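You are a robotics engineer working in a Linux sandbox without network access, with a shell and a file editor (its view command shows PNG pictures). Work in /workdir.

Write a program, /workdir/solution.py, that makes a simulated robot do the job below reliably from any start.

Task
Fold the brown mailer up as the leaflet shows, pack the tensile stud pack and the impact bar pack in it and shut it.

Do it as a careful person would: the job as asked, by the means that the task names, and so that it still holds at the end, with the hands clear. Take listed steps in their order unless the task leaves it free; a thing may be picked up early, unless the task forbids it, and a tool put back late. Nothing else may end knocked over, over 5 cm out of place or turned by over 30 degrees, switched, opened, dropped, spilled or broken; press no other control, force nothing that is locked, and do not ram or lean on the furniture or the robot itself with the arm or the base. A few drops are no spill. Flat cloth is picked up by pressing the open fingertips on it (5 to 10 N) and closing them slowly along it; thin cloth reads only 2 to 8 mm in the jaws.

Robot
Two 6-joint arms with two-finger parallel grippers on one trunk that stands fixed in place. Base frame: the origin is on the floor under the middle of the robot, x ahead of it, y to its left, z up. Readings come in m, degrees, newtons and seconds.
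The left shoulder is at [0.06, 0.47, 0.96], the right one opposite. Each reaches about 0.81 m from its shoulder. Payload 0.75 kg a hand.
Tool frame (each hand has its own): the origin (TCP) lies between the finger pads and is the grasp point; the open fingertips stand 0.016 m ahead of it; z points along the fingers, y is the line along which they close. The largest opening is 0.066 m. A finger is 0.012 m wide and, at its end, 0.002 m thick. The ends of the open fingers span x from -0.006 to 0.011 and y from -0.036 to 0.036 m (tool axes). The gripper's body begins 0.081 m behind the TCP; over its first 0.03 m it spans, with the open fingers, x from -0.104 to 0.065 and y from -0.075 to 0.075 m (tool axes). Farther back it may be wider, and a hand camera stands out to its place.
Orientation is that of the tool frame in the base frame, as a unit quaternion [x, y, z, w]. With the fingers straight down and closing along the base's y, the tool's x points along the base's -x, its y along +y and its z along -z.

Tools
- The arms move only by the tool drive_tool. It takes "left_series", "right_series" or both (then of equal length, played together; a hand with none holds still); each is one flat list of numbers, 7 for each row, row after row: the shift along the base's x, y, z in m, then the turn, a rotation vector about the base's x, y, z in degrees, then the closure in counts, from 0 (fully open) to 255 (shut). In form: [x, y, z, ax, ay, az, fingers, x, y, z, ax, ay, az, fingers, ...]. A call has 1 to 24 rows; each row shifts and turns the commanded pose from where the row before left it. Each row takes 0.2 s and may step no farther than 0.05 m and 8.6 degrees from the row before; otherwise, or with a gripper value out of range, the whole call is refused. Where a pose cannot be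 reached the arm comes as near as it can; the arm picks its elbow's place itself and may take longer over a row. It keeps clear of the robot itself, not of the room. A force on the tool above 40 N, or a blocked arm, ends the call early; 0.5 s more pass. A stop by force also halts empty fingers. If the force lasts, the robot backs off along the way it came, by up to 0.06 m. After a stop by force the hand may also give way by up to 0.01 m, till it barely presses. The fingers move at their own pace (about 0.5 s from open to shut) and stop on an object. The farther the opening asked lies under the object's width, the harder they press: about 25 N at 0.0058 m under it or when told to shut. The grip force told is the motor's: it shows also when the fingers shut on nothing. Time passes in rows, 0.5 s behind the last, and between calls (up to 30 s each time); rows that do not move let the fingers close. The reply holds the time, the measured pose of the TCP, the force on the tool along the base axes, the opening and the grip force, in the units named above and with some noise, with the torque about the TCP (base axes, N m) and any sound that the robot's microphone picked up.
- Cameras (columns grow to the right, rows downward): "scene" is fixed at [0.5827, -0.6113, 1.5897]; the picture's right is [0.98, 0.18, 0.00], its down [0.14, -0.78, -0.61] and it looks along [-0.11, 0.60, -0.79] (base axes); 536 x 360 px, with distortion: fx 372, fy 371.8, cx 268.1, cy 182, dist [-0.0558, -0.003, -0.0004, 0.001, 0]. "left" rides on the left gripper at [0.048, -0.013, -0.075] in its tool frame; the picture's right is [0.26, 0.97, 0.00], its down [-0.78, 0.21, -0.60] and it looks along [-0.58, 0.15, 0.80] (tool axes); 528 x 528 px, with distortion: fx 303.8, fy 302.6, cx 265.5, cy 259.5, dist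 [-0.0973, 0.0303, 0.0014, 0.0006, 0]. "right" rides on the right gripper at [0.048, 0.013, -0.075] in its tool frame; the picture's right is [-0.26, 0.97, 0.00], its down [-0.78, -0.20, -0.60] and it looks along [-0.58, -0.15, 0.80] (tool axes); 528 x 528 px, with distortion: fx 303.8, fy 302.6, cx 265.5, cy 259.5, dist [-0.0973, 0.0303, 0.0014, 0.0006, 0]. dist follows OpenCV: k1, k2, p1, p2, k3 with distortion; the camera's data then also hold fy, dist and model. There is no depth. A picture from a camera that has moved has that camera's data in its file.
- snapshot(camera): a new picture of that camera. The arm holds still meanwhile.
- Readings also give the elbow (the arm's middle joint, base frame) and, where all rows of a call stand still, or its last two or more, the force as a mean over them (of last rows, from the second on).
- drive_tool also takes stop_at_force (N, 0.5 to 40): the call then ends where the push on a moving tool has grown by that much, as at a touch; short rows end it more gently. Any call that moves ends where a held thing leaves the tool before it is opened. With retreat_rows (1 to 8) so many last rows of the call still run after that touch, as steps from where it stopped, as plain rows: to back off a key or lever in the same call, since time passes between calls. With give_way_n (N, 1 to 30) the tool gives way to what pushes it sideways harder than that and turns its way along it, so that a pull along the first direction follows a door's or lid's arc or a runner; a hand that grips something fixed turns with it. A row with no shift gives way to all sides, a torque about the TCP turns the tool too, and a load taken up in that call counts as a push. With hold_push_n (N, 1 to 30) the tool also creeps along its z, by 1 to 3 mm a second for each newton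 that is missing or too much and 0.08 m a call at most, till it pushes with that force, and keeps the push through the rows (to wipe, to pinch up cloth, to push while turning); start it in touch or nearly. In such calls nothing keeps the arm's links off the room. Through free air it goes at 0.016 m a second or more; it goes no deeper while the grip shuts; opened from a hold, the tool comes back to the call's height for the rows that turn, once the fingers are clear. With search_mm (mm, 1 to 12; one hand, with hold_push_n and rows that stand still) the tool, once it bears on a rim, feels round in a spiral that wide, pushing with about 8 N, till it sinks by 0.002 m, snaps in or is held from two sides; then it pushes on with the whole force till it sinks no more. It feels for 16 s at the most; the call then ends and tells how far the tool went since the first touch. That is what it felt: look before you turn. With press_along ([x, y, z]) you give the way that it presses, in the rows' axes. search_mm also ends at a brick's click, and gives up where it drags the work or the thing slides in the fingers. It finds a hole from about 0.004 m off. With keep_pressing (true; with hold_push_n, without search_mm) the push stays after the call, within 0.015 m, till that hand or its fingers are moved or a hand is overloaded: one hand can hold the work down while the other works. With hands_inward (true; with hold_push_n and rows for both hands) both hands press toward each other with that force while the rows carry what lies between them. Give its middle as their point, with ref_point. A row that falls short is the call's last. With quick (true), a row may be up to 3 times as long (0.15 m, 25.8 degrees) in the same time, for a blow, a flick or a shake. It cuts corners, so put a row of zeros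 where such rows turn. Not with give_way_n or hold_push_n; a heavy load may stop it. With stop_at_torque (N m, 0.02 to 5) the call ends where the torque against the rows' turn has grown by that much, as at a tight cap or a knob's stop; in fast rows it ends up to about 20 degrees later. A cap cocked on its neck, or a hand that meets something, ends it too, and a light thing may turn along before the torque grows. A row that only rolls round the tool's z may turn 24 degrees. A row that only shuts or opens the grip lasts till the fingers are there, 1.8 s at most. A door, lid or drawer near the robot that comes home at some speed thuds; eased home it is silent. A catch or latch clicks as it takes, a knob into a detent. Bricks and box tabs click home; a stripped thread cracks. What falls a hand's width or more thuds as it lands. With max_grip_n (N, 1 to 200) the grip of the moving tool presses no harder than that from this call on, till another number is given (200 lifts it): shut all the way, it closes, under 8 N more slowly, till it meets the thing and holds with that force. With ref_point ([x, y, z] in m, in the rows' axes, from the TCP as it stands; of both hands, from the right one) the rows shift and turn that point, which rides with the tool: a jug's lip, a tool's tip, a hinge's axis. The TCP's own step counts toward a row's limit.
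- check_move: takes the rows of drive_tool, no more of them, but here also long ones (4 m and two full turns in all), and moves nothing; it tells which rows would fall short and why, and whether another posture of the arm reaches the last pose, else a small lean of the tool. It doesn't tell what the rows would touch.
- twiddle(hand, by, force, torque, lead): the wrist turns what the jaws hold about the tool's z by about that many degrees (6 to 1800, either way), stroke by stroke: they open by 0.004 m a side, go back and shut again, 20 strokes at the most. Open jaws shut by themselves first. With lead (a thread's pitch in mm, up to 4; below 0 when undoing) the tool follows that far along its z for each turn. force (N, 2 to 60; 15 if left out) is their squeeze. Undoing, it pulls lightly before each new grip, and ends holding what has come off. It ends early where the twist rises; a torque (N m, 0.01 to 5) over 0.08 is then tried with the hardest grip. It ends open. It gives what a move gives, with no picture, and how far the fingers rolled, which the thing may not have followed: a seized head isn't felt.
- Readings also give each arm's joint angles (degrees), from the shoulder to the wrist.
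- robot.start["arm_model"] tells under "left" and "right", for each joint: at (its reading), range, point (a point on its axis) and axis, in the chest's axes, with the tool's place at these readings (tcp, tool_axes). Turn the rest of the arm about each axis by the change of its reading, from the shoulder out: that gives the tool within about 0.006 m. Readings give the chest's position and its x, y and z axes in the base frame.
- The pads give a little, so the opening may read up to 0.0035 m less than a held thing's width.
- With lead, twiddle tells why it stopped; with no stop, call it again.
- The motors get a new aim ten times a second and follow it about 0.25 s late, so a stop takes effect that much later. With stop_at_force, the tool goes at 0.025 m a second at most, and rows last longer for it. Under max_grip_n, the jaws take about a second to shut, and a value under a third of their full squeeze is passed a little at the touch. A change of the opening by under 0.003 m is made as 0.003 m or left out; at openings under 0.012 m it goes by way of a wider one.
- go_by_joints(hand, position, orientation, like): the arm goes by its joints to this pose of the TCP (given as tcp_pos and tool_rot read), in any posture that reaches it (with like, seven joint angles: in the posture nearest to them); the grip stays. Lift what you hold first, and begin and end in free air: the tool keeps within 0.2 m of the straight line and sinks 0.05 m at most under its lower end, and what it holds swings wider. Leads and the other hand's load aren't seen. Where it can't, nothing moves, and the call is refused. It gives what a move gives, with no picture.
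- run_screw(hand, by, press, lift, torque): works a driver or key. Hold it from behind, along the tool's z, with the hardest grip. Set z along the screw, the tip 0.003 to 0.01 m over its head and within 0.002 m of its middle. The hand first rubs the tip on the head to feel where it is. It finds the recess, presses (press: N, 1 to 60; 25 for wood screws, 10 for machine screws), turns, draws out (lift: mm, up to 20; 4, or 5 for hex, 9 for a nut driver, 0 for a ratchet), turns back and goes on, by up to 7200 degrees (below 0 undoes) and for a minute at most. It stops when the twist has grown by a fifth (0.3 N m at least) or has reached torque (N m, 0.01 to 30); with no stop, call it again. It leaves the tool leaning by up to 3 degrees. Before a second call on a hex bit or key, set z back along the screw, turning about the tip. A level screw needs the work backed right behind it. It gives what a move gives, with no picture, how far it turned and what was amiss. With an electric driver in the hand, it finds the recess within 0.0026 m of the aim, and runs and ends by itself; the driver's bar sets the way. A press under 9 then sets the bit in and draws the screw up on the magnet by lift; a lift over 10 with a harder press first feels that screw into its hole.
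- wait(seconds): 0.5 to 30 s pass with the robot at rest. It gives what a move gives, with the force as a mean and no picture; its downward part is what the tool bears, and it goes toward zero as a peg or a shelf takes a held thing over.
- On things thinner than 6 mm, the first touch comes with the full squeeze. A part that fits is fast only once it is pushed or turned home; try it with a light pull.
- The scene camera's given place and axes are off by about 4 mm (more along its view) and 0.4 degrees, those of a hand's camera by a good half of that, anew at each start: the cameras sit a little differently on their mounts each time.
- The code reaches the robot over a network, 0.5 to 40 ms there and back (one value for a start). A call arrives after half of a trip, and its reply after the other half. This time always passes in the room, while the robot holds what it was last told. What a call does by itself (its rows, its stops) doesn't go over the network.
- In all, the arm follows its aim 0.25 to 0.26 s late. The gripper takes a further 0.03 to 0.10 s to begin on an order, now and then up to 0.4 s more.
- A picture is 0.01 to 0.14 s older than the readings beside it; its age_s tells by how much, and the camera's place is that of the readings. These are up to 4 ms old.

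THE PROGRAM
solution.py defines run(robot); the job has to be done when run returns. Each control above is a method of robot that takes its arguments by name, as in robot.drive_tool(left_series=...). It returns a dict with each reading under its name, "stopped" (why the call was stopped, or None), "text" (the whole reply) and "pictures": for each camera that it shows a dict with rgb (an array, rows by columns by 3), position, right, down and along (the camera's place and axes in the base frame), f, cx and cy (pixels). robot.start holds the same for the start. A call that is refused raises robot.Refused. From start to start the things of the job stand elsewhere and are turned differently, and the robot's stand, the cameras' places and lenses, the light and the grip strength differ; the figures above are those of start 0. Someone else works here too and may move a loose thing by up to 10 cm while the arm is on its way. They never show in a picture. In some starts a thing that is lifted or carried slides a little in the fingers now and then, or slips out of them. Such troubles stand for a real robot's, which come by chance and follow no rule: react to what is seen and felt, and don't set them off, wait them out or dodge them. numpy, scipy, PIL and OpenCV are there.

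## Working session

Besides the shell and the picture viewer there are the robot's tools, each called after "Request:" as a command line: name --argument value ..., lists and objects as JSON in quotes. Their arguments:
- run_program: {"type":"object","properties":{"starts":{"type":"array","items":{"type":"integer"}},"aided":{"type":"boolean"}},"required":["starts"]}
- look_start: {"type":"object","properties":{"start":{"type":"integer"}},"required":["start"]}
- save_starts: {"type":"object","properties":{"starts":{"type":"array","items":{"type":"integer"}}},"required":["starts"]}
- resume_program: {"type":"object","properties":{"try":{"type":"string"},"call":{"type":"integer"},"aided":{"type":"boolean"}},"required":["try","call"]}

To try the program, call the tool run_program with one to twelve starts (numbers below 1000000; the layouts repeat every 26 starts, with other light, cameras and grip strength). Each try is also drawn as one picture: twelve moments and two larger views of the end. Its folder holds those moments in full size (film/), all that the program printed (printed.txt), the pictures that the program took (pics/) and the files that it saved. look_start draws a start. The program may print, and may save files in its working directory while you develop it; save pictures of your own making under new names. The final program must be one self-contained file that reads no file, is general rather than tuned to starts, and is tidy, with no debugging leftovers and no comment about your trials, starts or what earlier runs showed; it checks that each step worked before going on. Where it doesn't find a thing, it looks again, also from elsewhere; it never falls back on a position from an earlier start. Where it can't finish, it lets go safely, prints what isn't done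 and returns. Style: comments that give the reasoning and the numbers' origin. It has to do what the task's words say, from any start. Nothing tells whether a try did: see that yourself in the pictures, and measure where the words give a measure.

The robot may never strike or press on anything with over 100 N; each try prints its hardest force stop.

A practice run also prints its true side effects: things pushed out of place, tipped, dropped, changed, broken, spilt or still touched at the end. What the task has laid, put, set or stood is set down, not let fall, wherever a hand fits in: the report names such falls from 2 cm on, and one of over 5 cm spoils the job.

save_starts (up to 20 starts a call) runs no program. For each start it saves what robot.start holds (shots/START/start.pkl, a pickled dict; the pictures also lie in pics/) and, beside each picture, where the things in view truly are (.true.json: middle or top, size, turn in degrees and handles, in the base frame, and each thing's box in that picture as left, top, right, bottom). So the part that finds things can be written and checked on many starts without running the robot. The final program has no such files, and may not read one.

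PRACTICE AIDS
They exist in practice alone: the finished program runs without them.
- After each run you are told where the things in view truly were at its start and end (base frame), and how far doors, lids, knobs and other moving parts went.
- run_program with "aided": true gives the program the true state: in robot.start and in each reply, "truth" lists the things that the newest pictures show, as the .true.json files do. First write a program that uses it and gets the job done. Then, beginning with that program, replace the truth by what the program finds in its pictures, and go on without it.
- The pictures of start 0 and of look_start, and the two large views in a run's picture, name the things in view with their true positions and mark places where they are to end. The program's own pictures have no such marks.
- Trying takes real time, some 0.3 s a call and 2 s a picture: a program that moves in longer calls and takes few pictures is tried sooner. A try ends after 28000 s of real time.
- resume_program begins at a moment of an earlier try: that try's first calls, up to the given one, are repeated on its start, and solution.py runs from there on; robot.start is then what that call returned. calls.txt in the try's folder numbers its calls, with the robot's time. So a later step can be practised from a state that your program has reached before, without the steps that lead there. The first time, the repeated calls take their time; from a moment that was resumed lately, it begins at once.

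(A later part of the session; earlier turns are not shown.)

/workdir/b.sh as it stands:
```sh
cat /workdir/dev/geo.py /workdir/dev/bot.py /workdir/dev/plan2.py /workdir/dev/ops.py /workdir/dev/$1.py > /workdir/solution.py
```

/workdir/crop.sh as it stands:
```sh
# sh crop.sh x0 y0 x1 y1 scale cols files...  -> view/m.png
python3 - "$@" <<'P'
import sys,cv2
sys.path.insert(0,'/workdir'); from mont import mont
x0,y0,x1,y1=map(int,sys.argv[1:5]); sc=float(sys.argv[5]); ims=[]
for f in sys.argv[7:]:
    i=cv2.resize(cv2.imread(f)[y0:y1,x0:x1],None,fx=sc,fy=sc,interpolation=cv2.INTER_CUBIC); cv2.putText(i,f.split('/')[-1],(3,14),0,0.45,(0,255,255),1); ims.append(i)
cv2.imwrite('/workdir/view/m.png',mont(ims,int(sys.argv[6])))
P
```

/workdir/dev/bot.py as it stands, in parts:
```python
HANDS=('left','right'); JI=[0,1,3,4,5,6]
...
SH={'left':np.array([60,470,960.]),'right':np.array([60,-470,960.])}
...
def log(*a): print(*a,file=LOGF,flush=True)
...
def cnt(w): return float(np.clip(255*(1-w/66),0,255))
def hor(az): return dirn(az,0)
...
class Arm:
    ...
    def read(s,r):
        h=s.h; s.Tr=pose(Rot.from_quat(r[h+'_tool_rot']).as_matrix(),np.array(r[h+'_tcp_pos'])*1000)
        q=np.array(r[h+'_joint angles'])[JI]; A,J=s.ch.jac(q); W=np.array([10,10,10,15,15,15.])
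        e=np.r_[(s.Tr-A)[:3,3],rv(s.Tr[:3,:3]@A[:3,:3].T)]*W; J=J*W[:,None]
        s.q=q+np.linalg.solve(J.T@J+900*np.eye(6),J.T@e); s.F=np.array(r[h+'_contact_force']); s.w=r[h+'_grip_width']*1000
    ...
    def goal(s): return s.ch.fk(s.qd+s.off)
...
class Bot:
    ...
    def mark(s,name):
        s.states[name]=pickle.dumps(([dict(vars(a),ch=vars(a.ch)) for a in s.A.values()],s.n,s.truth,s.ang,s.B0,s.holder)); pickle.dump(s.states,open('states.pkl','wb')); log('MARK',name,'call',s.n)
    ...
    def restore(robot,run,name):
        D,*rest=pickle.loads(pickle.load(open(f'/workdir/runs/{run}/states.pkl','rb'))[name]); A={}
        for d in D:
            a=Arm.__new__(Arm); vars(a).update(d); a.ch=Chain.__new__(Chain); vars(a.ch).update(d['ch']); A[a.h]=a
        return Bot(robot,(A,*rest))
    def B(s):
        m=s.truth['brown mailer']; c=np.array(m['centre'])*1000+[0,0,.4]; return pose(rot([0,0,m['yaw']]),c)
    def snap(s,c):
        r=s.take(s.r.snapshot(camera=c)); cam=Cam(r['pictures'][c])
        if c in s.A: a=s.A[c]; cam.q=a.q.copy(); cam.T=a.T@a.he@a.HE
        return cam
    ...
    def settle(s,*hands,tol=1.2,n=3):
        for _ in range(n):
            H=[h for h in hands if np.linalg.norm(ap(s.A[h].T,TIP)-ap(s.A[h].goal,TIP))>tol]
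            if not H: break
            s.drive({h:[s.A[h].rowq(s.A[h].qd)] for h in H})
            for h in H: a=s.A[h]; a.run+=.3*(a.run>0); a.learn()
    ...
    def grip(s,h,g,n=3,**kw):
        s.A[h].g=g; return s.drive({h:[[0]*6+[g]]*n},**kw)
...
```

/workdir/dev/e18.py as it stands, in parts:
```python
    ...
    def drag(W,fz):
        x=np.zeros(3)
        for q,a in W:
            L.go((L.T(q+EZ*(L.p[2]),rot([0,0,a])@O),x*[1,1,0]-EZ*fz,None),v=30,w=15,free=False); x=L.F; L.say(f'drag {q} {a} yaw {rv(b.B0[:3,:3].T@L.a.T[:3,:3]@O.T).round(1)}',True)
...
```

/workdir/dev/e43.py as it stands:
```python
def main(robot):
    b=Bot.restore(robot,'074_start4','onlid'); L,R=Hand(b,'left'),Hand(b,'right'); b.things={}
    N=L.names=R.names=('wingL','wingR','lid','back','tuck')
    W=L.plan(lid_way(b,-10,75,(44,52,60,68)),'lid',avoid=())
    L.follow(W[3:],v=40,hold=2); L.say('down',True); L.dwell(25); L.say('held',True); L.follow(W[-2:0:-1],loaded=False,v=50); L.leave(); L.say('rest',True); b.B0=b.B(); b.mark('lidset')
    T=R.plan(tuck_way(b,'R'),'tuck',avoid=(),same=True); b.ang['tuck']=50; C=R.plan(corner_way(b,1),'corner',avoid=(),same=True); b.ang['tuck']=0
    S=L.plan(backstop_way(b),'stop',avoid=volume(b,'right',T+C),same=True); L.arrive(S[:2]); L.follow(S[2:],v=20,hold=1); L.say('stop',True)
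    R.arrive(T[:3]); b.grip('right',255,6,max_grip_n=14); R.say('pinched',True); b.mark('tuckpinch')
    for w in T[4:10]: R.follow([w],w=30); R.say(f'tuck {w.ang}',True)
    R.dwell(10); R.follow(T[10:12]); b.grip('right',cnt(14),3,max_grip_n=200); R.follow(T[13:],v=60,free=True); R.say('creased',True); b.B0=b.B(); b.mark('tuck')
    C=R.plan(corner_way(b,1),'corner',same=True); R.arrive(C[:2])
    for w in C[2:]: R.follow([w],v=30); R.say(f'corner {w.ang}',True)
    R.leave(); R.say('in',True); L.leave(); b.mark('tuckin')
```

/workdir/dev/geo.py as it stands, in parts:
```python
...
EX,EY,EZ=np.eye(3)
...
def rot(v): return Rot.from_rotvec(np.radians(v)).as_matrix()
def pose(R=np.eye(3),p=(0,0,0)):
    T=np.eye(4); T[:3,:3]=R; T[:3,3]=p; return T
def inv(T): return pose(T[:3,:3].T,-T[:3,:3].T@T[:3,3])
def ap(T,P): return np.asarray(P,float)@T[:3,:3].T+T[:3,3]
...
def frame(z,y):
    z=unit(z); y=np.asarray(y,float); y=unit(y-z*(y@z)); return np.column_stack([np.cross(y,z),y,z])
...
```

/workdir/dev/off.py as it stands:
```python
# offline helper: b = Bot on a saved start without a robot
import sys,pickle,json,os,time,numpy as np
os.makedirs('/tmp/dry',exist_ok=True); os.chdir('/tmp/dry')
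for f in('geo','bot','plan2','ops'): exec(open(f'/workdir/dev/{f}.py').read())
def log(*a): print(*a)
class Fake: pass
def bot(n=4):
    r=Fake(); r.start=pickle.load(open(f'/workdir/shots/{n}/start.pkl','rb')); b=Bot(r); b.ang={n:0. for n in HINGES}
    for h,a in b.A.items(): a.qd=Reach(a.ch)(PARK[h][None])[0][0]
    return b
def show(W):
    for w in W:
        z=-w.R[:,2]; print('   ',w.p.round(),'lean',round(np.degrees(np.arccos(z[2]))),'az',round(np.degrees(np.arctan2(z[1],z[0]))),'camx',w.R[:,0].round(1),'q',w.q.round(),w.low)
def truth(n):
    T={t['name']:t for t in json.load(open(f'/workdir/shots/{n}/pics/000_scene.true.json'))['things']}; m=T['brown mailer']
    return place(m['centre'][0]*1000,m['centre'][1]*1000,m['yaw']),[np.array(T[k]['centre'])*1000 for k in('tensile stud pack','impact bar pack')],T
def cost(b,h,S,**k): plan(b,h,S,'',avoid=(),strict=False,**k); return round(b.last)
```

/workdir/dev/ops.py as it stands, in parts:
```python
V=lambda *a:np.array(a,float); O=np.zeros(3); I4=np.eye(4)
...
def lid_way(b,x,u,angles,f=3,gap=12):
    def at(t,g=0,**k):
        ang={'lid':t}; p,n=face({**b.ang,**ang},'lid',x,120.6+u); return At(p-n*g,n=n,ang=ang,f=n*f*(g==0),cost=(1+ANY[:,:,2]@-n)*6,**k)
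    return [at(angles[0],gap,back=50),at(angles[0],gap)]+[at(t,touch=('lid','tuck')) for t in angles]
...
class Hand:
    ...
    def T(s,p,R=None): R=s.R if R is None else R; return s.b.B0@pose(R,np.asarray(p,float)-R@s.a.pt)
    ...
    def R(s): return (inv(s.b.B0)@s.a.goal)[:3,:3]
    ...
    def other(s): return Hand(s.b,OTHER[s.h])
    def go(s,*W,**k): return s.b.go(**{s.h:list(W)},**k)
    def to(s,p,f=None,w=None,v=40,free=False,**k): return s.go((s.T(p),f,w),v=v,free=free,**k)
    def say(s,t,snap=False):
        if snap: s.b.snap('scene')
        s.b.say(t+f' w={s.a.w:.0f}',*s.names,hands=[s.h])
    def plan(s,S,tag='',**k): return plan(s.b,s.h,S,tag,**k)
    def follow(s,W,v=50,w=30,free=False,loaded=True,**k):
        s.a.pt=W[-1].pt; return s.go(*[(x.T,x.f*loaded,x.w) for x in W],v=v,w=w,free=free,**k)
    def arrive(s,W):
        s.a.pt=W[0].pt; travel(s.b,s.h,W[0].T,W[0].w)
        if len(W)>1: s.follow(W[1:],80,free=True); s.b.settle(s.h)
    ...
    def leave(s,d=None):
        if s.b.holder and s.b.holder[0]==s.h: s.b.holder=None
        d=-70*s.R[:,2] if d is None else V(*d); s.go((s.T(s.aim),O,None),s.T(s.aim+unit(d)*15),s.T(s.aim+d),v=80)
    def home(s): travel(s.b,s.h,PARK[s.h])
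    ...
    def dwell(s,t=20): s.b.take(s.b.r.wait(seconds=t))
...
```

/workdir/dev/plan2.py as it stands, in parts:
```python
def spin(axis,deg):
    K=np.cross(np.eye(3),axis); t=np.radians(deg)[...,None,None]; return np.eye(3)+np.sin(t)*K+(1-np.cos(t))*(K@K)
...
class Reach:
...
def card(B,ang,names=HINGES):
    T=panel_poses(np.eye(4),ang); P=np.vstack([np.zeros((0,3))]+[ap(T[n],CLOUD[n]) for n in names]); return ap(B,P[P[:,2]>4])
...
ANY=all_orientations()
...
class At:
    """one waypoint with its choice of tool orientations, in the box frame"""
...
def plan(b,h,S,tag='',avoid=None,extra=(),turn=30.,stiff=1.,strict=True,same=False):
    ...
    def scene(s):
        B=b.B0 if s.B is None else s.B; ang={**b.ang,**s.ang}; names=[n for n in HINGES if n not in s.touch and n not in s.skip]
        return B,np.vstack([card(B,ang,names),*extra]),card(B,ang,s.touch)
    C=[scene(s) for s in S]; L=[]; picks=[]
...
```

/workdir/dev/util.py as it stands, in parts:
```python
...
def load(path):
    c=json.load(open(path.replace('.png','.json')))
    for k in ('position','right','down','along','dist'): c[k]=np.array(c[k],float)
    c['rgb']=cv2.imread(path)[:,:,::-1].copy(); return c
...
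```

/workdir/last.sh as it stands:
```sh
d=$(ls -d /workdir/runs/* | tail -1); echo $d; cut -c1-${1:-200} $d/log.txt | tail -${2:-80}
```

Request:
resume_program --try "074_start4" --call 394 --aided true

```text
start 4: the program crashed; ended at 827 s after 0 calls; force stops 0; side effects: sp mailer lid is still touched; picture: runs/075_start4/film.png
truly, at the start (base frame, m): brown mailer middle [0.371, 0.027, 0.741], turned -53.0 degrees; tensile stud pack middle [0.647, -0.148, 0.756], turned -17.0 degrees; brown mailer inside top [0.375, 0.029, 0.743], turned -53.0 degrees; impact bar pack middle [0.62, -0.24, 0.756], turned -17.0 degrees; brown mailer left outer wall middle [0.294, 0.129, 0.741], turned to 0.0 degrees (shut 90.0, open 0.0); brown mailer left wall top middle [0.274, 0.155, 0.741], turned to 0.0 degrees (shut 90.0, open 0.0); brown mailer left front ear middle [0.226, 0.07, 0.741], turned to -0.0 degrees (shut 90.0, open 0.0); brown mailer left inner wall middle [0.255, 0.181, 0.741], turned to 0.0 degrees (shut 90.0, open 0.0); brown mailer left back ear middle [0.369, 0.179, 0.741], turned to 0.0 degrees (shut 90.0, open 0.0); brown mailer front wall middle [0.299, -0.028, 0.741], turned to 0.0 degrees (shut 90.0, open 0.0); brown mailer back wall middle [0.444, 0.082, 0.741], turned to -0.0 degrees (shut 90.0, open 0.0); brown mailer left lid wing middle [0.451, 0.223, 0.741], turned to 0.0 degrees (shut 90.0, open 0.0); brown mailer lid middle [0.515, 0.136, 0.741], turned to -0.0 degrees (shut 90.0, open 0.0); brown mailer right outer wall middle [0.449, -0.075, 0.741], turned to 0.0 degrees (shut 90.0, open 0.0); brown mailer right front ear middle [0.374, -0.125, 0.741], turned to -0.0 degrees (shut 90.0, open 0.0);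 brown mailer right back ear middle [0.517, -0.016, 0.741], turned to 0.0 degrees (shut 90.0, open 0.0)
truly, at the end (base frame, m): brown mailer middle [0.368, 0.054, 0.741], turned -86.0 degrees; tensile stud pack middle [0.647, -0.148, 0.756], turned -17.0 degrees; impact bar pack middle [0.62, -0.24, 0.756], turned -17.0 degrees; brown mailer lid middle [0.386, 0.056, 0.843], turned to 43.0 degrees (shut 90.0, open 0.0); brown mailer tuck flap middle [0.326, 0.052, 0.905], turned to 0.0 degrees (shut 90.0, open 0.0); brown mailer left lid wing middle [0.363, 0.142, 0.829], turned to 87.4 degrees (shut 90.0, open 0.0); brown mailer left wall top middle [0.361, 0.149, 0.801], turned to 80.8 degrees (shut 90.0, open 0.0); brown mailer back wall middle [0.428, 0.059, 0.771], turned to 91.3 degrees (shut 90.0, open 0.0); brown mailer right lid wing middle [0.376, -0.033, 0.829], turned to 87.3 degrees (shut 90.0, open 0.0); brown mailer left inner wall middle [0.361, 0.146, 0.773], turned to 98.4 degrees (shut 90.0, open 0.0); brown mailer front wall middle [0.306, 0.05, 0.771], turned to 89.4 degrees (shut 90.0, open 0.0); brown mailer right wall top middle [0.374, -0.04, 0.8], turned to 91.4 degrees (shut 90.0, open 0.0); brown mailer left outer wall middle [0.36, 0.153, 0.771], turned to 89.6 degrees (shut 90.0, open 0.0); brown mailer left front ear middle [0.326, 0.147, 0.77], turned to 89.5 degrees (shut 90.0, open 0.0); brown mailer right outer wall middle [0.375, -0.044, 0.771], turned to 89.5 degrees (shut 90.0, open 0.0); dispatch board middle [0.634, -0.194, 0.744], turned -17.0 degrees
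truly, parts that move: brown mailer left outer wall turns from 90 (shut) to 0 (open) degrees: 0 at the start, 0 to 89.6 on the way, 89.6 at the end; brown mailer left wall top turns from 90 (shut) to 0 (open) degrees: 0 at the start, 0 to 80.8 on the way, 80.8 at the end; brown mailer left front ear turns from 90 (shut) to 0 (open) degrees: -0 at the start, -0 to 89.5 on the way, 89.5 at the end; brown mailer left inner wall turns from 90 (shut) to 0 (open) degrees: 0 at the start, 0 to 98.4 on the way, 98.4 at the end; brown mailer left back ear turns from 90 (shut) to 0 (open) degrees: 0 at the start, 0 to 0 on the way, 0 at the end; brown mailer front wall turns from 90 (shut) to 0 (open) degrees: 0 at the start, 0 to 89.4 on the way, 89.4 at the end; brown mailer back wall turns from 90 (shut) to 0 (open) degrees: -0 at the start, -0 to 91.3 on the way, 91.3 at the end; brown mailer left lid wing turns from 90 (shut) to 0 (open) degrees: 0 at the start, 0 to 91 on the way, 87.4 at the end
Traceback (most recent call last):
  File "solution.py", line 680, in run
    try: main(robot)
         ~~~~^^^^^^^
  File "solution.py", line 688, in main
    L.follow(W[3:],v=40,hold=2); L.say('down',True); L.dwell(25); L.say('held',True); L.follow(W[-2:0:-1],loaded=False,v=50); L.leave(); L.say('rest',True); b.B0=b.B(); b.mark('lidset')
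    ~~~~~~~~^^^^^^^^^^^^^^^^^^^
  File "solution.py", line 564, in follow
    s.a.pt=W[-1].pt; return s.go(*[(x.T,x.f*loaded,x.w) for x in W],v=v,w=w,free=free,**k)
                            ~~~~^^^^^^^^^^^^^^^^^^^^^^^^^^^^^^^^^^^^^^^^^^^^^^^^^^^^^^^^^^
  File "solution.py", line 557, in go
    def go(s,*W,**k): return s.b.go(**{s.h:list(W)},**k)
                             ~~~~~~^^^^^^^^^^^^^^^^^^^^^
  File "solution.py", line 246, in go
    rows[h].append(a.row(interp(S[h]@E,T@E,u)@inv(E)))
                   ~~~~~^^^^^^^^^^^^^^^^^^^^^^^^^^^^^
  File "solution.py", line 170, in row
    if e>.5 or (q<s.ch.lim[:,0]+1).any() or (q>s.ch.lim[:,1]-1).any(): raise RuntimeError(f'{s.h} unreachable {T[:3,3]} {q} {e}')
                                                                       ^^^^^^^^^^^^^^^^^^^^^^^^^^^^^^^^^^^^^^^^^^^^^^^^^^^^^^^^^^
RuntimeError: left unreachable [380.33  71.31 865.  ] [  43.18   42.25   67.68   22.73   77.09 -174.43] 0.0005944151069205997
```

```bash
cd /workdir; sh last.sh 280 50 | sed 's/np.float64//g'
```

```text
/workdir/runs/075_start4
plan lid left 2 {}
```

```bash
cd /workdir; python3 - <<'P'
s=open('dev/e43.py').read()
s=s.replace("W=L.plan(lid_way(b,-10,75,(44,52,60,68)),'lid',avoid=())","S=lid_way(b,-10,75,(44,52,60,68)); S[2]=At(L.aim,[L.R],skip=('lid',),f=S[2].f); W=L.plan(S,'lid',avoid=())")
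open('dev/e43.py','w').write(s)
P
sh b.sh e43
```

```text
(no output)
```

Request:
resume_program --try "074_start4" --call 394 --aided true

```text
start 4: the program ran to its end; ended at 941 s after 61 calls; force stops 0; side effects: none; picture: runs/076_start4/film.png
truly, at the start (base frame, m): brown mailer middle [0.371, 0.027, 0.741], turned -53.0 degrees; tensile stud pack middle [0.647, -0.148, 0.756], turned -17.0 degrees; brown mailer inside top [0.375, 0.029, 0.743], turned -53.0 degrees; impact bar pack middle [0.62, -0.24, 0.756], turned -17.0 degrees; brown mailer left outer wall middle [0.294, 0.129, 0.741], turned to 0.0 degrees (shut 90.0, open 0.0); brown mailer left wall top middle [0.274, 0.155, 0.741], turned to 0.0 degrees (shut 90.0, open 0.0); brown mailer left front ear middle [0.226, 0.07, 0.741], turned to -0.0 degrees (shut 90.0, open 0.0); brown mailer left inner wall middle [0.255, 0.181, 0.741], turned to 0.0 degrees (shut 90.0, open 0.0); brown mailer left back ear middle [0.369, 0.179, 0.741], turned to 0.0 degrees (shut 90.0, open 0.0); brown mailer front wall middle [0.299, -0.028, 0.741], turned to 0.0 degrees (shut 90.0, open 0.0); brown mailer back wall middle [0.444, 0.082, 0.741], turned to -0.0 degrees (shut 90.0, open 0.0); brown mailer left lid wing middle [0.451, 0.223, 0.741], turned to 0.0 degrees (shut 90.0, open 0.0); brown mailer lid middle [0.515, 0.136, 0.741], turned to -0.0 degrees (shut 90.0, open 0.0); brown mailer right outer wall middle [0.449, -0.075, 0.741], turned to 0.0 degrees (shut 90.0, open 0.0); brown mailer right front ear middle [0.374, -0.125, 0.741], turned to -0.0 degrees (shut 90.0, open 0.0); brown mailer right back ear middle [0.517, -0.016, 0.741], turned to 0.0 degrees (shut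 90.0, open 0.0)
truly, at the end (base frame, m): brown mailer middle [0.375, 0.055, 0.741], turned -81.0 degrees; tensile stud pack middle [0.647, -0.148, 0.756], turned -17.0 degrees; impact bar pack middle [0.62, -0.24, 0.756], turned -17.0 degrees; brown mailer tuck flap middle [0.319, 0.046, 0.807], turned to 101.4 degrees (shut 90.0, open 0.0); brown mailer back wall middle [0.435, 0.065, 0.771], turned to 91.3 degrees (shut 90.0, open 0.0); brown mailer lid middle [0.378, 0.055, 0.817], turned to 73.1 degrees (shut 90.0, open 0.0); brown mailer left wall top middle [0.36, 0.149, 0.801], turned to 80.8 degrees (shut 90.0, open 0.0); brown mailer left lid wing middle [0.356, 0.141, 0.796], turned to 88.5 degrees (shut 90.0, open 0.0); brown mailer front wall middle [0.314, 0.045, 0.771], turned to 89.5 degrees (shut 90.0, open 0.0); brown mailer left inner wall middle [0.36, 0.145, 0.773], turned to 98.4 degrees (shut 90.0, open 0.0); brown mailer left outer wall middle [0.359, 0.152, 0.771], turned to 89.6 degrees (shut 90.0, open 0.0); brown mailer right lid wing middle [0.385, -0.032, 0.796], turned to 88.5 degrees (shut 90.0, open 0.0); brown mailer right wall top middle [0.391, -0.039, 0.8], turned to 91.4 degrees (shut 90.0, open 0.0); brown mailer right outer wall middle [0.391, -0.042, 0.771], turned to 89.5 degrees (shut 90.0, open 0.0); mailer leaflet middle [0.669, 0.338, 0.873], turned -60.0 degrees; dispatch board middle [0.634, -0.194, 0.744], turned -17.0 degrees
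truly, parts that move: brown mailer left outer wall turns from 90 (shut) to 0 (open) degrees: 0 at the start, 0 to 89.6 on the way, 89.6 at the end; brown mailer left wall top turns from 90 (shut) to 0 (open) degrees: 0 at the start, 0 to 80.8 on the way, 80.8 at the end; brown mailer left front ear turns from 90 (shut) to 0 (open) degrees: -0 at the start, -0 to -0 on the way, -0 at the end; brown mailer left inner wall turns from 90 (shut) to 0 (open) degrees: 0 at the start, 0 to 98.4 on the way, 98.4 at the end; brown mailer left back ear turns from 90 (shut) to 0 (open) degrees: 0 at the start, 0 to 0 on the way, 0 at the end; brown mailer front wall turns from 90 (shut) to 0 (open) degrees: 0 at the start, 0 to 89.5 on the way, 89.5 at the end; brown mailer back wall turns from 90 (shut) to 0 (open) degrees: -0 at the start, -0 to 91.3 on the way, 91.3 at the end; brown mailer left lid wing turns from 90 (shut) to 0 (open) degrees: 0 at the start, 0 to 88.5 on the way, 88.5 at the end
```

```bash
cd /workdir; sh last.sh 280 50 | sed 's/np.float64//g'
```

```text
/workdir/runs/076_start4
plan lid left 2 {}
396 down w=0 l tip [ -8.2 -12.5  88.5] err [ 1.8 -3.2  0.9] P [-0.1 -0.3 -3.9] raw 7 9 box [ 1. -8. -0.] -86.0 0 wingL=88.3 wingR=88.2 lid=65.0 back=91.3 tuck=0.0
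398 held w=0 l tip [ -8.5 -13.5  86. ] err [ 1.5 -4.3 -1.5] P [-0.7 -0.4 -3.2] raw 5 4 box [-0. -8. -0.] -86.0 0 wingL=88.3 wingR=88.3 lid=67.4 back=91.3 tuck=0.0
401 rest w=0 l tip [-26.5  44.6 185.1] err [-0.6 -0.6 -0.1] P [-2.9 -2.2  2.9] raw 17 3 box [-0. -8. -0.] -86.0 0 wingL=87.9 wingR=87.9 lid=52.5 back=91.3 tuck=0.0
MARK lidset call 401
plan tuck right 8 {'finger': 3}
plan corner right 4 {'finger': 5}
plan stop left 0 {}
resync left 4.5 1.2
409 stop w=0 l tip [-4.6 72.8 42.2] err [0.4 0.9 2.2] P [-2.3 -1.8  1.7] raw 14 2 box [ 0.  0. -0.] -86.0 0 wingL=87.9 wingR=87.9 lid=52.5 back=91.3 tuck=0.0
416 pinched w=2 r tip [ 66.4 -61.5 150.4] err [-0.6 -0.2  2.4] P [ 3.2 -1.5  1. ] raw 6 7 box [0. 0. 1.] -86.0 0 wingL=87.9 wingR=87.8 lid=51.4 back=91.3 tuck=0.7
MARK tuckpinch call 416
418 tuck {'lid': 52.5, 'tuck': (15.333333333333334)} w=2 r tip [ 66.2 -68.  141.1] err [-0.8 -2.7  0.4] P [ 0.8  0.3 -1.2] raw 4 5 box [0. 0. 1.] -86.0 0 wingL=87.9 wingR=87.9 lid=53.5 back=91.3 tuck=9.6
420 tuck {'lid': 52.5, 'tuck': (30.666666666666668)} w=3 r tip [ 65.8 -71.1 131.8] err [-1.2 -3.9 -0.9] P [1.4 0.2 0.6] raw 4 9 box [-2.  5.  3.] -85.0 3 wingL=88.0 wingR=88.0 lid=55.1 back=91.3 tuck=19.9
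422 tuck {'lid': 52.5, 'tuck': (46.0)} w=3 r tip [ 65.  -71.6 123.4] err [-2.  -4.8 -1. ] P [ 4.4 -0.9 -0.5] raw 3 10 box [-3.  6.  4.] -85.0 3 wingL=88.0 wingR=88.0 lid=55.4 back=91.3 tuck=33.9
424 tuck {'lid': 52.5, 'tuck': (61.333333333333336)} w=3 r tip [ 65.3 -70.4 115.4] err [-1.7 -6.  -1.1] P [ 5.4 -1.1 -2.6] raw 3 8 box [-3.  7.  5.] -85.0 4 wingL=88.0 wingR=88.0 lid=55.4 back=91.3 tuck=48.6
426 tuck {'lid': 52.5, 'tuck': (76.66666666666667)} w=3 r tip [ 65.7 -65.4 107.9] err [-1.3 -5.6 -1.6] P [ 3.7 -0.5 -2.8] raw 2 8 box [-2.  8.  5.] -84.0 4 wingL=88.0 wingR=88.0 lid=55.4 back=91.3 tuck=64.4
428 tuck {'lid': 52.5, 'tuck': (92.0)} w=2 r tip [ 66.1 -58.2 102.7] err [-0.9 -4.5 -1.3] P [ 2.4 -0.  -4.1] raw 2 9 box [-2.  9.  5.] -84.0 4 wingL=88.0 wingR=87.9 lid=54.6 back=91.3 tuck=81.8
433 creased w=14 r tip [111.1 -86.4 176.5] err [ 0.6 -0.1  1.3] P [ 0.3 -0.2 -2.4] raw 2 10 box [ 0.  5. -0.] -85.0 0 wingL=87.9 wingR=87.9 lid=53.1 back=91.3 tuck=48.1
MARK tuck call 433
plan corner right 5 {}
440 corner {'lid': 53.1, 'tuck': 58.1} w=42 r tip [ -0.2 -62.3 122.2] err [-0.2  1.2  2.9] P [-2.3  1.6 -4. ] raw 1 15 box [-1.  1. -0.] -85.0 0 wingL=87.9 wingR=87.9 lid=53.9 back=91.3 tuck=53.3
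442 corner {'lid': 55.1, 'tuck': 79.05} w=42 r tip [ -0.7 -60.  107.9] err [-0.7  0.   1.7] P [-3.3  4.8 -6.8] raw 2 13 box [-2.  2. -0.] -85.0 0 wingL=88.0 wingR=88.0 lid=57.0 back=91.3 tuck=73.1
444 corner {'lid': 56.1, 'tuck': 100} w=43 r tip [  0.5 -50.1 100.2] err [0.5 2.5 2. ] P [-2.8  6.5 -8.3] raw 3 18 box [-3.  8. -0.] -82.0 0 wingL=88.1 wingR=88.1 lid=58.8 back=91.2 tuck=87.9
446 corner {'lid': 56.1, 'tuck': 114} w=43 r tip [  2.  -41.5  97.6] err [2.  4.6 1.6] P [-1.5  5.5 -2.4] raw 4 19 box [-3. 12.  1.] -81.0 0 wingL=88.1 wingR=88.1 lid=58.6 back=91.2 tuck=100.0
448 corner {'lid': 59, 'tuck': 114} w=43 r tip [  1.6 -41.1  94.4] err [1.6 6.7 3.8] P [-1.1  4.8 -2.7] raw 9 9 box [-3. 12. -0.] -81.0 0 wingL=88.1 wingR=88.1 lid=60.2 back=91.2 tuck=102.2
450 corner {'lid': 66, 'tuck': 113} w=43 r tip [  1.8 -42.1  83.7] err [1.8 9.3 6.5] P [-4.4  6.1 -8.1] raw 8 15 box [-3. 13. -0.] -81.0 0 wingL=88.3 wingR=88.3 lid=65.4 back=91.2 tuck=105.5
452 corner {'lid': 73, 'tuck': 108} w=43 r tip [  2.2 -46.1  68.5] err [2.2 9.1 5.1] P [-2.8  4.7 -4.5] raw 9 12 box [-3. 13. -0.] -81.0 0 wingL=88.5 wingR=88.5 lid=73.0 back=91.3 tuck=101.8
454 in w=42 r tip [ 17.2 -84.1 124. ] err [-0.9  1.8  0.3] P [ 0.2 -0.5  1. ] raw 4 13 box [ 0.  5. -0.] -81.0 0 wingL=88.5 wingR=88.5 lid=73.1 back=91.3 tuck=101.4
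MARK tuckin call 455
```

```bash
cd /workdir
cat > dev/e44.py <<'E'
def main(robot):
    b=Bot.restore(robot,'076_start4','tuckin'); L,R=Hand(b,'left'),Hand(b,'right'); b.things={}; b.B0=b.B()
    N=L.names=R.names=('wingL','wingR','lid','back','tuck','front'); R.home()
    W=L.plan(lid_way(b,0,95,(73,82,91),4),'lid'); L.arrive(W[:2]); L.follow(W[2:],v=25,hold=2); L.say('down',True)
    L.to(L.p,f=-EZ*8,hold=3); L.say('press',True); L.dwell(25); L.say('held',True); L.leave(); L.say('rest',True); L.home(); L.dwell(30); L.say('later',True); b.snap('left'); b.snap('right')
E
sh b.sh e44
```

```text
(no output)
```

Request:
resume_program --try "076_start4" --call 455 --aided true

```text
start 4: the program ran to its end; ended at 1042 s after 22 calls; force stops 0; side effects: none; picture: runs/077_start4/film.png
truly, at the start (base frame, m): brown mailer middle [0.371, 0.027, 0.741], turned -53.0 degrees; tensile stud pack middle [0.647, -0.148, 0.756], turned -17.0 degrees; brown mailer inside top [0.375, 0.029, 0.743], turned -53.0 degrees; impact bar pack middle [0.62, -0.24, 0.756], turned -17.0 degrees; brown mailer left outer wall middle [0.294, 0.129, 0.741], turned to 0.0 degrees (shut 90.0, open 0.0); brown mailer left wall top middle [0.274, 0.155, 0.741], turned to 0.0 degrees (shut 90.0, open 0.0); brown mailer left front ear middle [0.226, 0.07, 0.741], turned to -0.0 degrees (shut 90.0, open 0.0); brown mailer left inner wall middle [0.255, 0.181, 0.741], turned to 0.0 degrees (shut 90.0, open 0.0); brown mailer left back ear middle [0.369, 0.179, 0.741], turned to 0.0 degrees (shut 90.0, open 0.0); brown mailer front wall middle [0.299, -0.028, 0.741], turned to 0.0 degrees (shut 90.0, open 0.0); brown mailer back wall middle [0.444, 0.082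, 0.741], turned to -0.0 degrees (shut 90.0, open 0.0); brown mailer left lid wing middle [0.451, 0.223, 0.741], turned to 0.0 degrees (shut 90.0, open 0.0); brown mailer lid middle [0.515, 0.136, 0.741], turned to -0.0 degrees (shut 90.0, open 0.0); brown mailer right outer wall middle [0.449, -0.075, 0.741], turned to 0.0 degrees (shut 90.0, open 0.0); brown mailer right front ear middle [0.374, -0.125, 0.741], turned to -0.0 degrees (shut 90.0, open 0.0); brown mailer right back ear middle [0.517, -0.016, 0.741], turned to 0.0 degrees (shut 90.0, open 0.0)
truly, at the end (base frame, m): tensile stud pack middle [0.647, -0.148, 0.756], turned -17.0 degrees; brown mailer inside top [0.378, 0.056, 0.743], turned -81.0 degrees; impact bar pack middle [0.62, -0.24, 0.756], turned -17.0 degrees; brown mailer left wall top middle [0.359, 0.149, 0.801], turned to 80.8 degrees (shut 90.0, open 0.0); brown mailer left outer wall middle [0.359, 0.153, 0.771], turned to 89.6 degrees (shut 90.0, open 0.0); brown mailer left lid wing middle [0.36, 0.142, 0.776], turned to 89.0 degrees (shut 90.0, open 0.0); brown mailer left inner wall middle [0.36, 0.146, 0.773], turned to 98.4 degrees (shut 90.0, open 0.0); brown mailer lid middle [0.375, 0.056, 0.798], turned to 91.1 degrees (shut 90.0, open 0.0); brown mailer right wall top middle [0.39, -0.038, 0.8], turned to 91.4 degrees (shut 90.0, open 0.0); brown mailer back wall middle [0.435, 0.065, 0.771], turned to 91.1 degrees (shut 90.0, open 0.0); brown mailer front wall middle [0.313, 0.046, 0.771], turned to 89.2 degrees (shut 90.0, open 0.0); brown mailer tuck flap middle [0.316, 0.046, 0.77], turned to 88.5 degrees (shut 90.0, open 0.0); brown mailer right outer wall middle [0.39, -0.042, 0.771], turned to 89.5 degrees (shut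 90.0, open 0.0); mailer leaflet middle [0.669, 0.338, 0.873], turned -60.0 degrees; dispatch board middle [0.634, -0.194, 0.744], turned -17.0 degrees
truly, parts that move: brown mailer left outer wall turns from 90 (shut) to 0 (open) degrees: 0 at the start, 0 to 89.6 on the way, 89.6 at the end; brown mailer left wall top turns from 90 (shut) to 0 (open) degrees: 0 at the start, 0 to 80.8 on the way, 80.8 at the end; brown mailer left front ear turns from 90 (shut) to 0 (open) degrees: -0 at the start, -0 to -0 on the way, -0 at the end; brown mailer left inner wall turns from 90 (shut) to 0 (open) degrees: 0 at the start, 0 to 98.4 on the way, 98.4 at the end; brown mailer left back ear turns from 90 (shut) to 0 (open) degrees: 0 at the start, 0 to 0 on the way, 0 at the end; brown mailer front wall turns from 90 (shut) to 0 (open) degrees: 0 at the start, 0 to 89.5 on the way, 89.2 at the end; brown mailer back wall turns from 90 (shut) to 0 (open) degrees: -0 at the start, -0 to 91.3 on the way, 91.1 at the end; brown mailer left lid wing turns from 90 (shut) to 0 (open) degrees: 0 at the start, 0 to 89 on the way, 89 at the end
```

```bash
cd /workdir; sh last.sh 280 50 | sed 's/np.float64//g'; ls runs/077_start4/pics
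```

```text
/workdir/runs/077_start4
plan lid left 0 {}
464 down w=0 l tip [ -0.4 -35.7  58. ] err [-0.4 -0.9  0.3] P [ 0.4  0.6 -3.3] raw 10 4 box [-0.  0. -0.] -81.0 0 wingL=89.0 wingR=88.9 lid=91.1 back=91.2 tuck=88.5 front=89.2
466 press w=0 l tip [ -0.5 -35.8  58.1] err [-0.1 -0.   0.1] P [ 1.   0.5 -8.6] raw 8 4 box [-0.  0. -0.] -81.0 0 wingL=89.0 wingR=88.9 lid=91.1 back=91.1 tuck=88.5 front=89.2
468 held w=0 l tip [ -1.1 -36.1  58.1] err [-0.7 -0.4  0.2] P [ 0.8  0.5 -7.5] raw 5 2 box [-0.  0. -0.] -81.0 0 wingL=89.0 wingR=88.9 lid=91.1 back=91.1 tuck=88.5 front=89.2
470 rest w=0 l tip [  5.2 -26.8 128.5] err [ 0.2 -0.6  1.3] P [-0.3  0.   0.4] raw 4 2 box [-0.  0. -0.] -81.0 0 wingL=89.0 wingR=88.9 lid=91.1 back=91.1 tuck=88.5 front=89.2
475 later w=0 l tip [-250.1   -8.8  264.5] err [-0.4  1.7  1.9] P [  3.7   2.3 -11.6] raw 3 1 box [-0.  0. -0.] -81.0 0 wingL=89.0 wingR=88.9 lid=91.1 back=91.1 tuck=88.5 front=89.2
534_scene.json
534_scene.png
536_scene.json
536_scene.png
538_scene.json
538_scene.png
540_scene.json
540_scene.png
545_scene.json
545_scene.png
546_left.json
546_left.png
547_right.json
547_right.png
```

```bash
cd /workdir; sh crop.sh 150 110 450 320 3 1 runs/077_start4/pics/545_scene.png; python3 - <<'P'
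import json
for t in json.load(open('/workdir/shots/4/pics/000_scene.true.json'))['things']:
    if 'mailer ' not in t['name'] or 'inside' in t['name']: print(t)
P
```

```text
{'name': 'brown mailer', 'centre': [0.371, 0.027, 0.741], 'size': [0.196, 0.123, 0.003], 'yaw': -53.0, 'tilt': 0, 'foot_top_z': [0.74, 0.743], 'box': [215, 187, 293, 237]}
{'name': 'tensile stud pack', 'centre': [0.647, -0.148, 0.756], 'size': [0.11, 0.042, 0.017], 'yaw': -17.0, 'tilt': 0, 'foot_top_z': [0.748, 0.765], 'box': [344, 230, 389, 251]}
{'name': 'brown mailer inside', 'top': [0.375, 0.029, 0.743], 'size': [0.152, 0.096], 'yaw': -53.0}
{'name': 'impact bar pack', 'centre': [0.62, -0.24, 0.756], 'size': [0.062, 0.048, 0.017], 'yaw': -17.0, 'tilt': 0, 'foot_top_z': [0.748, 0.765], 'box': [352, 256, 379, 278]}
```

View /workdir/view/m.png

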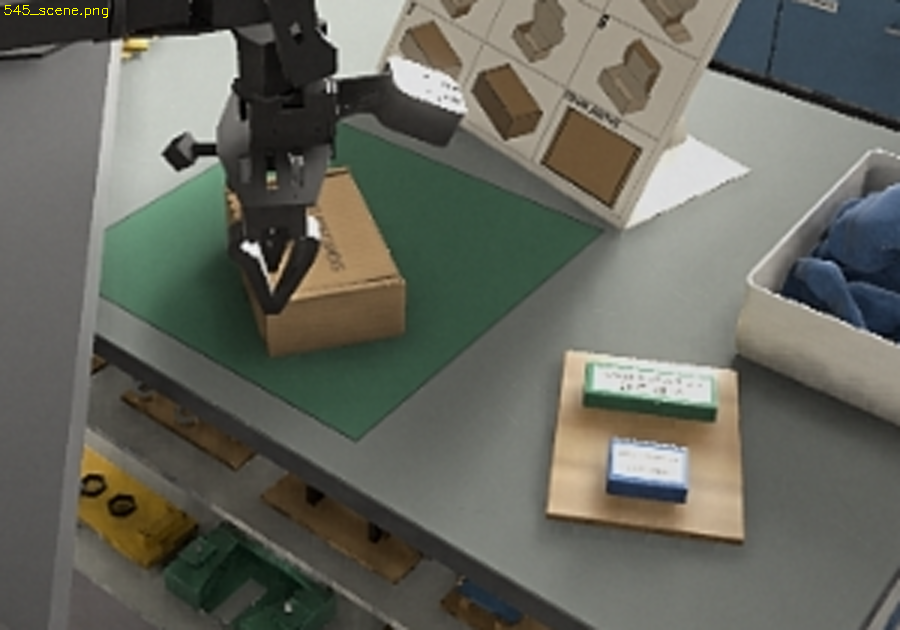

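```bash
cd /workdir; cat > /tmp/t.py <<'E'
exec(open('/workdir/dev/off.py').read())
for n in range(26):
    b=bot(n); B,packs,T=truth(n); o=[]
    for k,L in(('tensile stud pack',110),('impact bar pack',62)):
        t=T[k]; c=np.array(t['centre'])*1000; X=hor(t['yaw']); Y=np.cross(EZ,X); best=[]
        for h in HANDS:
            C=[(l,s,f,d) for l in range(-70,71,5) for s in(0,) for f in(1,-1) for d in(0,)]
            R=np.array([rot(Y*l)@rot(X*s)@frame(-EZ,Y*f) for l,s,f,d in C]); A=At(c-EZ*5,R,60)
            q,W,E,slack=Reach(b.A[h].ch)(A.T); lim=b.A[h].ch.lim; ok=(slack>20)&(q[:,4]>12)&(q>lim[:,0]+3).all(1)&(q<lim[:,1]-3).all(1)
            if ok.any(): best.append((min(abs(C[i][0]) for i in np.where(ok)[0]),h[0]))
        rad=np.degrees(np.arctan2(*(c-SH['right'])[1::-1])); o+=[c[:2].round(),t['yaw'],'d',round(np.linalg.norm((c-SH['right'])[:2])),'rel',round((t['yaw']-rad+90)%180-90),best,'|']
    print(n,B[:2,3],*o)
E
python3 /tmp/t.py
```

```text
0 [348. 115.] [ 628. -234.] 173.0 d 615 rel -30 [(10, 'r')] | [ 639. -139.] 173.0 d 667 rel -37 [(30, 'r')] |
1 [301. 149.] [ 538. -149.] 150.0 d 576 rel -64 [(0, 'r')] | [586. -66.] 150.0 d 663 rel -68 [] |
2 [339. 100.] [ 540. -181.] 138.0 d 560 rel -73 [(0, 'r')] | [ 604. -110.] 138.0 d 652 rel -75 [] |
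3 [346. 182.] [524. -91.] 135.0 d 599 rel -84 [(45, 'l')] | [591. -23.] 135.0 d 694 rel -85 [(45, 'l')] |
4 [371.  27.] [ 647. -148.] -17.0 d 670 rel -46 [(45, 'r')] | [ 620. -240.] -17.0 d 605 rel -39 [(10, 'r')] |
5 [304. 164.] [616. -78.] -97.0 d 680 rel 48 [] | [521. -67.] -97.0 d 612 rel 42 [(10, 'r')] |
6 [348.  91.] [ 665. -106.] -123.0 d 706 rel 26 [(45, 'r')] | [584. -54.] -123.0 d 669 rel 19 [(25, 'r')] |
7 [298. 138.] [ 596. -137.] -166.0 d 631 rel -18 [(15, 'r')] | [573. -44.] -166.0 d 667 rel -26 [(25, 'r')] |
8 [317.  75.] [ 583. -206.] 89.0 d 586 rel 62 [(0, 'r')] | [ 679. -208.] 89.0 d 672 rel 66 [] |
9 [370.  32.] [ 682. -182.] -24.0 d 685 rel -49 [] | [ 644. -270.] -24.0 d 617 rel -43 [(15, 'r')] |
10 [340.  20.] [ 594. -153.] 65.0 d 621 rel 34 [(15, 'r')] | [ 681. -193.] 65.0 d 680 rel 41 [(45, 'r')] |
11 [355. 146.] [649. -82.] -69.0 d 705 rel 78 [] | [ 559. -116.] -69.0 d 612 rel 76 [] |
12 [276.  62.] [ 641. -170.] -107.0 d 654 rel 46 [(30, 'r')] | [ 549. -141.] -107.0 d 589 rel 39 [(5, 'r')] |
13 [283.  95.] [ 502. -128.] 26.0 d 559 rel -12 [(0, 'r')] | [ 544. -214.] 26.0 d 548 rel -2 [(0, 'r')] |
14 [352.  89.] [612. -82.] 30.0 d 675 rel -5 [(30, 'r')] | [ 661. -165.] 30.0 d 674 rel 3 [(30, 'r')] |
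15 [338.  52.] [ 546. -194.] 70.0 d 559 rel 40 [(0, 'r')] | [ 636. -227.] 70.0 d 625 rel 47 [(15, 'r')] |
16 [270. 146.] [482. -89.] 135.0 d 569 rel -87 [(35, 'l'), (0, 'r')] | [550. -20.] 135.0 d 665 rel -88 [(35, 'l')] |
17 [334. 153.] [ 645. -115.] -127.0 d 684 rel 22 [(30, 'r')] | [569. -56.] -128.0 d 656 rel 13 [(20, 'r')] |
18 [246. 156.] [561. -71.] -127.0 d 640 rel 14 [(15, 'r')] | [484. -13.] -127.0 d 623 rel 6 [(15, 'r')] |
19 [299.  62.] [ 626. -254.] -167.0 d 606 rel -8 [(5, 'r')] | [ 604. -160.] -167.0 d 626 rel -17 [(15, 'r')] |
20 [328. 115.] [ 526. -177.] 137.0 d 550 rel -75 [(0, 'r')] | [ 591. -106.] 137.0 d 644 rel -77 [] |
21 [369. 101.] [ 674. -163.] -142.0 d 686 rel 11 [(30, 'r')] | [615. -87.] -142.0 d 674 rel 3 [(30, 'r')] |
22 [355.  45.] [ 683. -151.] -78.0 d 700 rel 75 [] | [ 589. -170.] -78.0 d 608 rel 72 [(30, 'r')] |
23 [328.  38.] [ 580. -146.] 63.0 d 613 rel 31 [(10, 'r')] | [ 666. -189.] 63.0 d 668 rel 38 [(30, 'r')] |
24 [301. 231.] [555.  28.] -26.0 d 702 rel -71 [(25, 'l')] | [512. -58.] -26.0 d 612 rel -68 [(35, 'l'), (25, 'r')] |
25 [380. 102.] [ 572. -138.] 135.0 d 610 rel -78 [] | [640. -70.] 135.0 d 705 rel -80 [] |
```

```bash
cd /workdir
cat > dev/packs.py <<'E'
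TENSILE,IMPACT=V(110,42,17),V(62,48,17)
class Pack:
    def __init__(s,name,size,T): s.name=name; s.size=size; s.T=T
    @property
    def cloud(s):
        g=np.meshgrid(*[np.linspace(-d/2,d/2,int(d/9)+2) for d in s.size]); return ap(s.T,np.stack(g,-1).reshape(-1,3))
def yaw_of(T): return np.degrees(np.arctan2(T[1,0],T[0,0]))
def wrap(a,span=360): return (a+span/2)%span-span/2
GRASPS=[(l,t,f) for l in range(-45,46,5) for t in(-8,-4,0,4,8) for f in(1,-1)]
def grasp_turn(l,t,f): return rot(EX*t)@rot(EY*l)@frame(-EZ,EY*f)
def carry_way(b,pack,goal,via,high):
    """pick the pack, carry it level at the height high by way of via, and set it on goal; poses are in the base frame"""
    d=wrap(yaw_of(goal)-yaw_of(pack.T),180); C=[(g,d+k) for g in GRASPS for k in(-180,0,180) if abs(d+k)<200]; w=pack.size[1]
    A=rot(EZ*yaw_of(pack.T)); R0=np.array([A@grasp_turn(*g) for g,_ in C]); R1=np.array([A@grasp_turn(g[0],0,g[2]) for g,_ in C]); turn=np.array([t for _,t in C])
    l,t=np.array([g[:2] for g,_ in C]).T; cost=((l/25)**2+(t/4)**2+(turn/150)**2)/4; things=[v for k,v in b.things.items() if k!='board']
    def at(p,R,w,**k): return At(p,R,w,(4.5,0,11),B=I4,things=things,**k)
    p=pack.T[:3,3]+np.outer(abs(t)/8,EZ*1.5)-EZ*.5; q=goal[:3,3]-EZ*.5; up=lambda p,z:p*[1,1,0]+EZ*z; R2=spin(EZ,turn)@R1
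    S=[at(p,R0,66,back=75),at(p,R0,66,back=30),at(p,R0,66,cost=cost*4),at(p+EZ*25,R0,w)]
    S+=[at(up(p+(via-p)*u,high),spin(EZ,turn*max(u-.2,0)/.8)@R1,w) for u in(.2,.4,.6,.8,1)]
    return S+[at(up(q,high),R2,w),at(q+EZ*10,R2,w),at(q,R2,w+7),at(q+EZ*24,R2,w+7)]
def drag_way(b,pack,to):
    p=pack.T[:3,3]+EZ*pack.size[2]/2; q=V(*to,p[2]); things=[v for k,v in b.things.items() if k!='board']; i=ANY[:,2,2]<-np.cos(np.radians(55))
    at=lambda p,**k:At(p,ANY[i],n=-EZ,B=I4,things=things,cost=(1+ANY[i,2,2])*4,**k); return [at(p,back=60),at(p+EZ*10),at(p),at(q),at(q+EZ*50)]
E
python3 - <<'P'
s=open('dev/plan2.py').read()
s=s.replace("return B,np.vstack([card(B,ang,names),*extra]),card(B,ang,s.touch)","M=b.B0 if B is I4 else B; return B,np.vstack([card(M,ang,names),*extra]),card(M,ang,s.touch)")
open('dev/plan2.py','w').write(s)
open('b.sh','w').write("cd /workdir/dev; cat geo.py bot.py plan2.py ops.py packs.py $1.py > /workdir/solution.py\n")
s=open('dev/off.py').read().replace("'ops')","'ops','packs')"); open('dev/off.py','w').write(s)
P
cat > dev/e45.py <<'E'
def main(robot):
    b=Bot.restore(robot,'071_start4','sides'); b.B0=b.B(); L,R=Hand(b,'left'),Hand(b,'right'); b.things={}
    def see(name,size):
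        b.snap('scene'); t=b.truth[name]; T=pose(rot(EZ*t['yaw']),np.array(t['centre'])*1000); log(name,T[:3,3],t['yaw'],t['tilt'],'in box',ap(inv(b.B()),T[:3,3]),t['yaw']-yaw_of(b.B()),'board',b.truth.get('dispatch board',{}).get('centre')); return Pack(name,size,T)
    def tell(tag): log(b.n,tag,'tip',ap(b.R.T,b.R.pt),'err',ap(b.R.T,b.R.pt)-ap(b.R.goal,b.R.pt),'F',b.R.force,'w',b.R.w)
    A=see('tensile stud pack',TENSILE); I=see('impact bar pack',IMPACT)
    W=R.plan(drag_way(b,A,A.T[:2,3]-hor(-17)[:2]*45),'drag',same=True,extra=[I.cloud]); R.arrive(W[:2]); R.follow(W[2:3],v=20); tell('touch'); R.go((W[2].T,-EZ*5,None),hold=1,free=False); tell('press')
    R.go((W[3].T,-EZ*5,None),v=30,free=False); tell('dragged'); R.go((W[4].T,O,None)); A=see('tensile stud pack',TENSILE); b.mark('dragged')
    for P,goal,other in((A,pose(p=[0,6,10]),I),(I,pose(rot(EZ*90),[32,-19,10]),A)):
        G=b.B0@goal; W=R.plan(carry_way(b,P,G,ap(b.B0,[190,-20,0]),b.B0[2,3]+85),'carry',same=True,extra=[other.cloud]); log([w.low for w in W],W[0].R[:,2])
        R.arrive(W[:3]); tell('at'); b.grip('right',255,6,max_grip_n=10); tell('grip'); b.snap('right'); R.go(W[3].T,v=60); see(P.name,P.size)
        R.go(*[w.T for w in W[4:11]],v=120); b.settle('right'); tell('over'); see(P.name,P.size); b.snap('right'); R.go(W[11].T,v=20,hold=1,free=False); tell('down'); see(P.name,P.size)
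        b.grip('right',cnt(P.size[1]+7),4,max_grip_n=200); tell('open'); R.go(W[12].T,v=40); P.T=see(P.name,P.size).T
        if P is A:
            b.grip('right',255,3); S=[At(p,ANY[ANY[:,2,2]<-.8],n=EY,cost=(ANY[ANY[:,2,2]<-.8][:,0,1]*3)**2) for p in((0,-15,36),(0,-26,36),(0,-26,9),(0,15,9),(0,5,40),(0,0,90))]; S[0]=At(R.aim,[R.R],pt=R.a.pt)
            W=R.plan(S,'push',turn=20); R.follow(W[1:3],free=True); R.follow(W[3:4],v=25); tell('pushed'); R.follow(W[4:],free=True); P.T=see(P.name,P.size).T; R.say('after push'); b.mark('tensile')
    R.go(R.T(R.aim+EZ*70)); R.home(); b.snap('scene'); b.mark('packs')
E
sh b.sh e45
```

```text
(no output)
```

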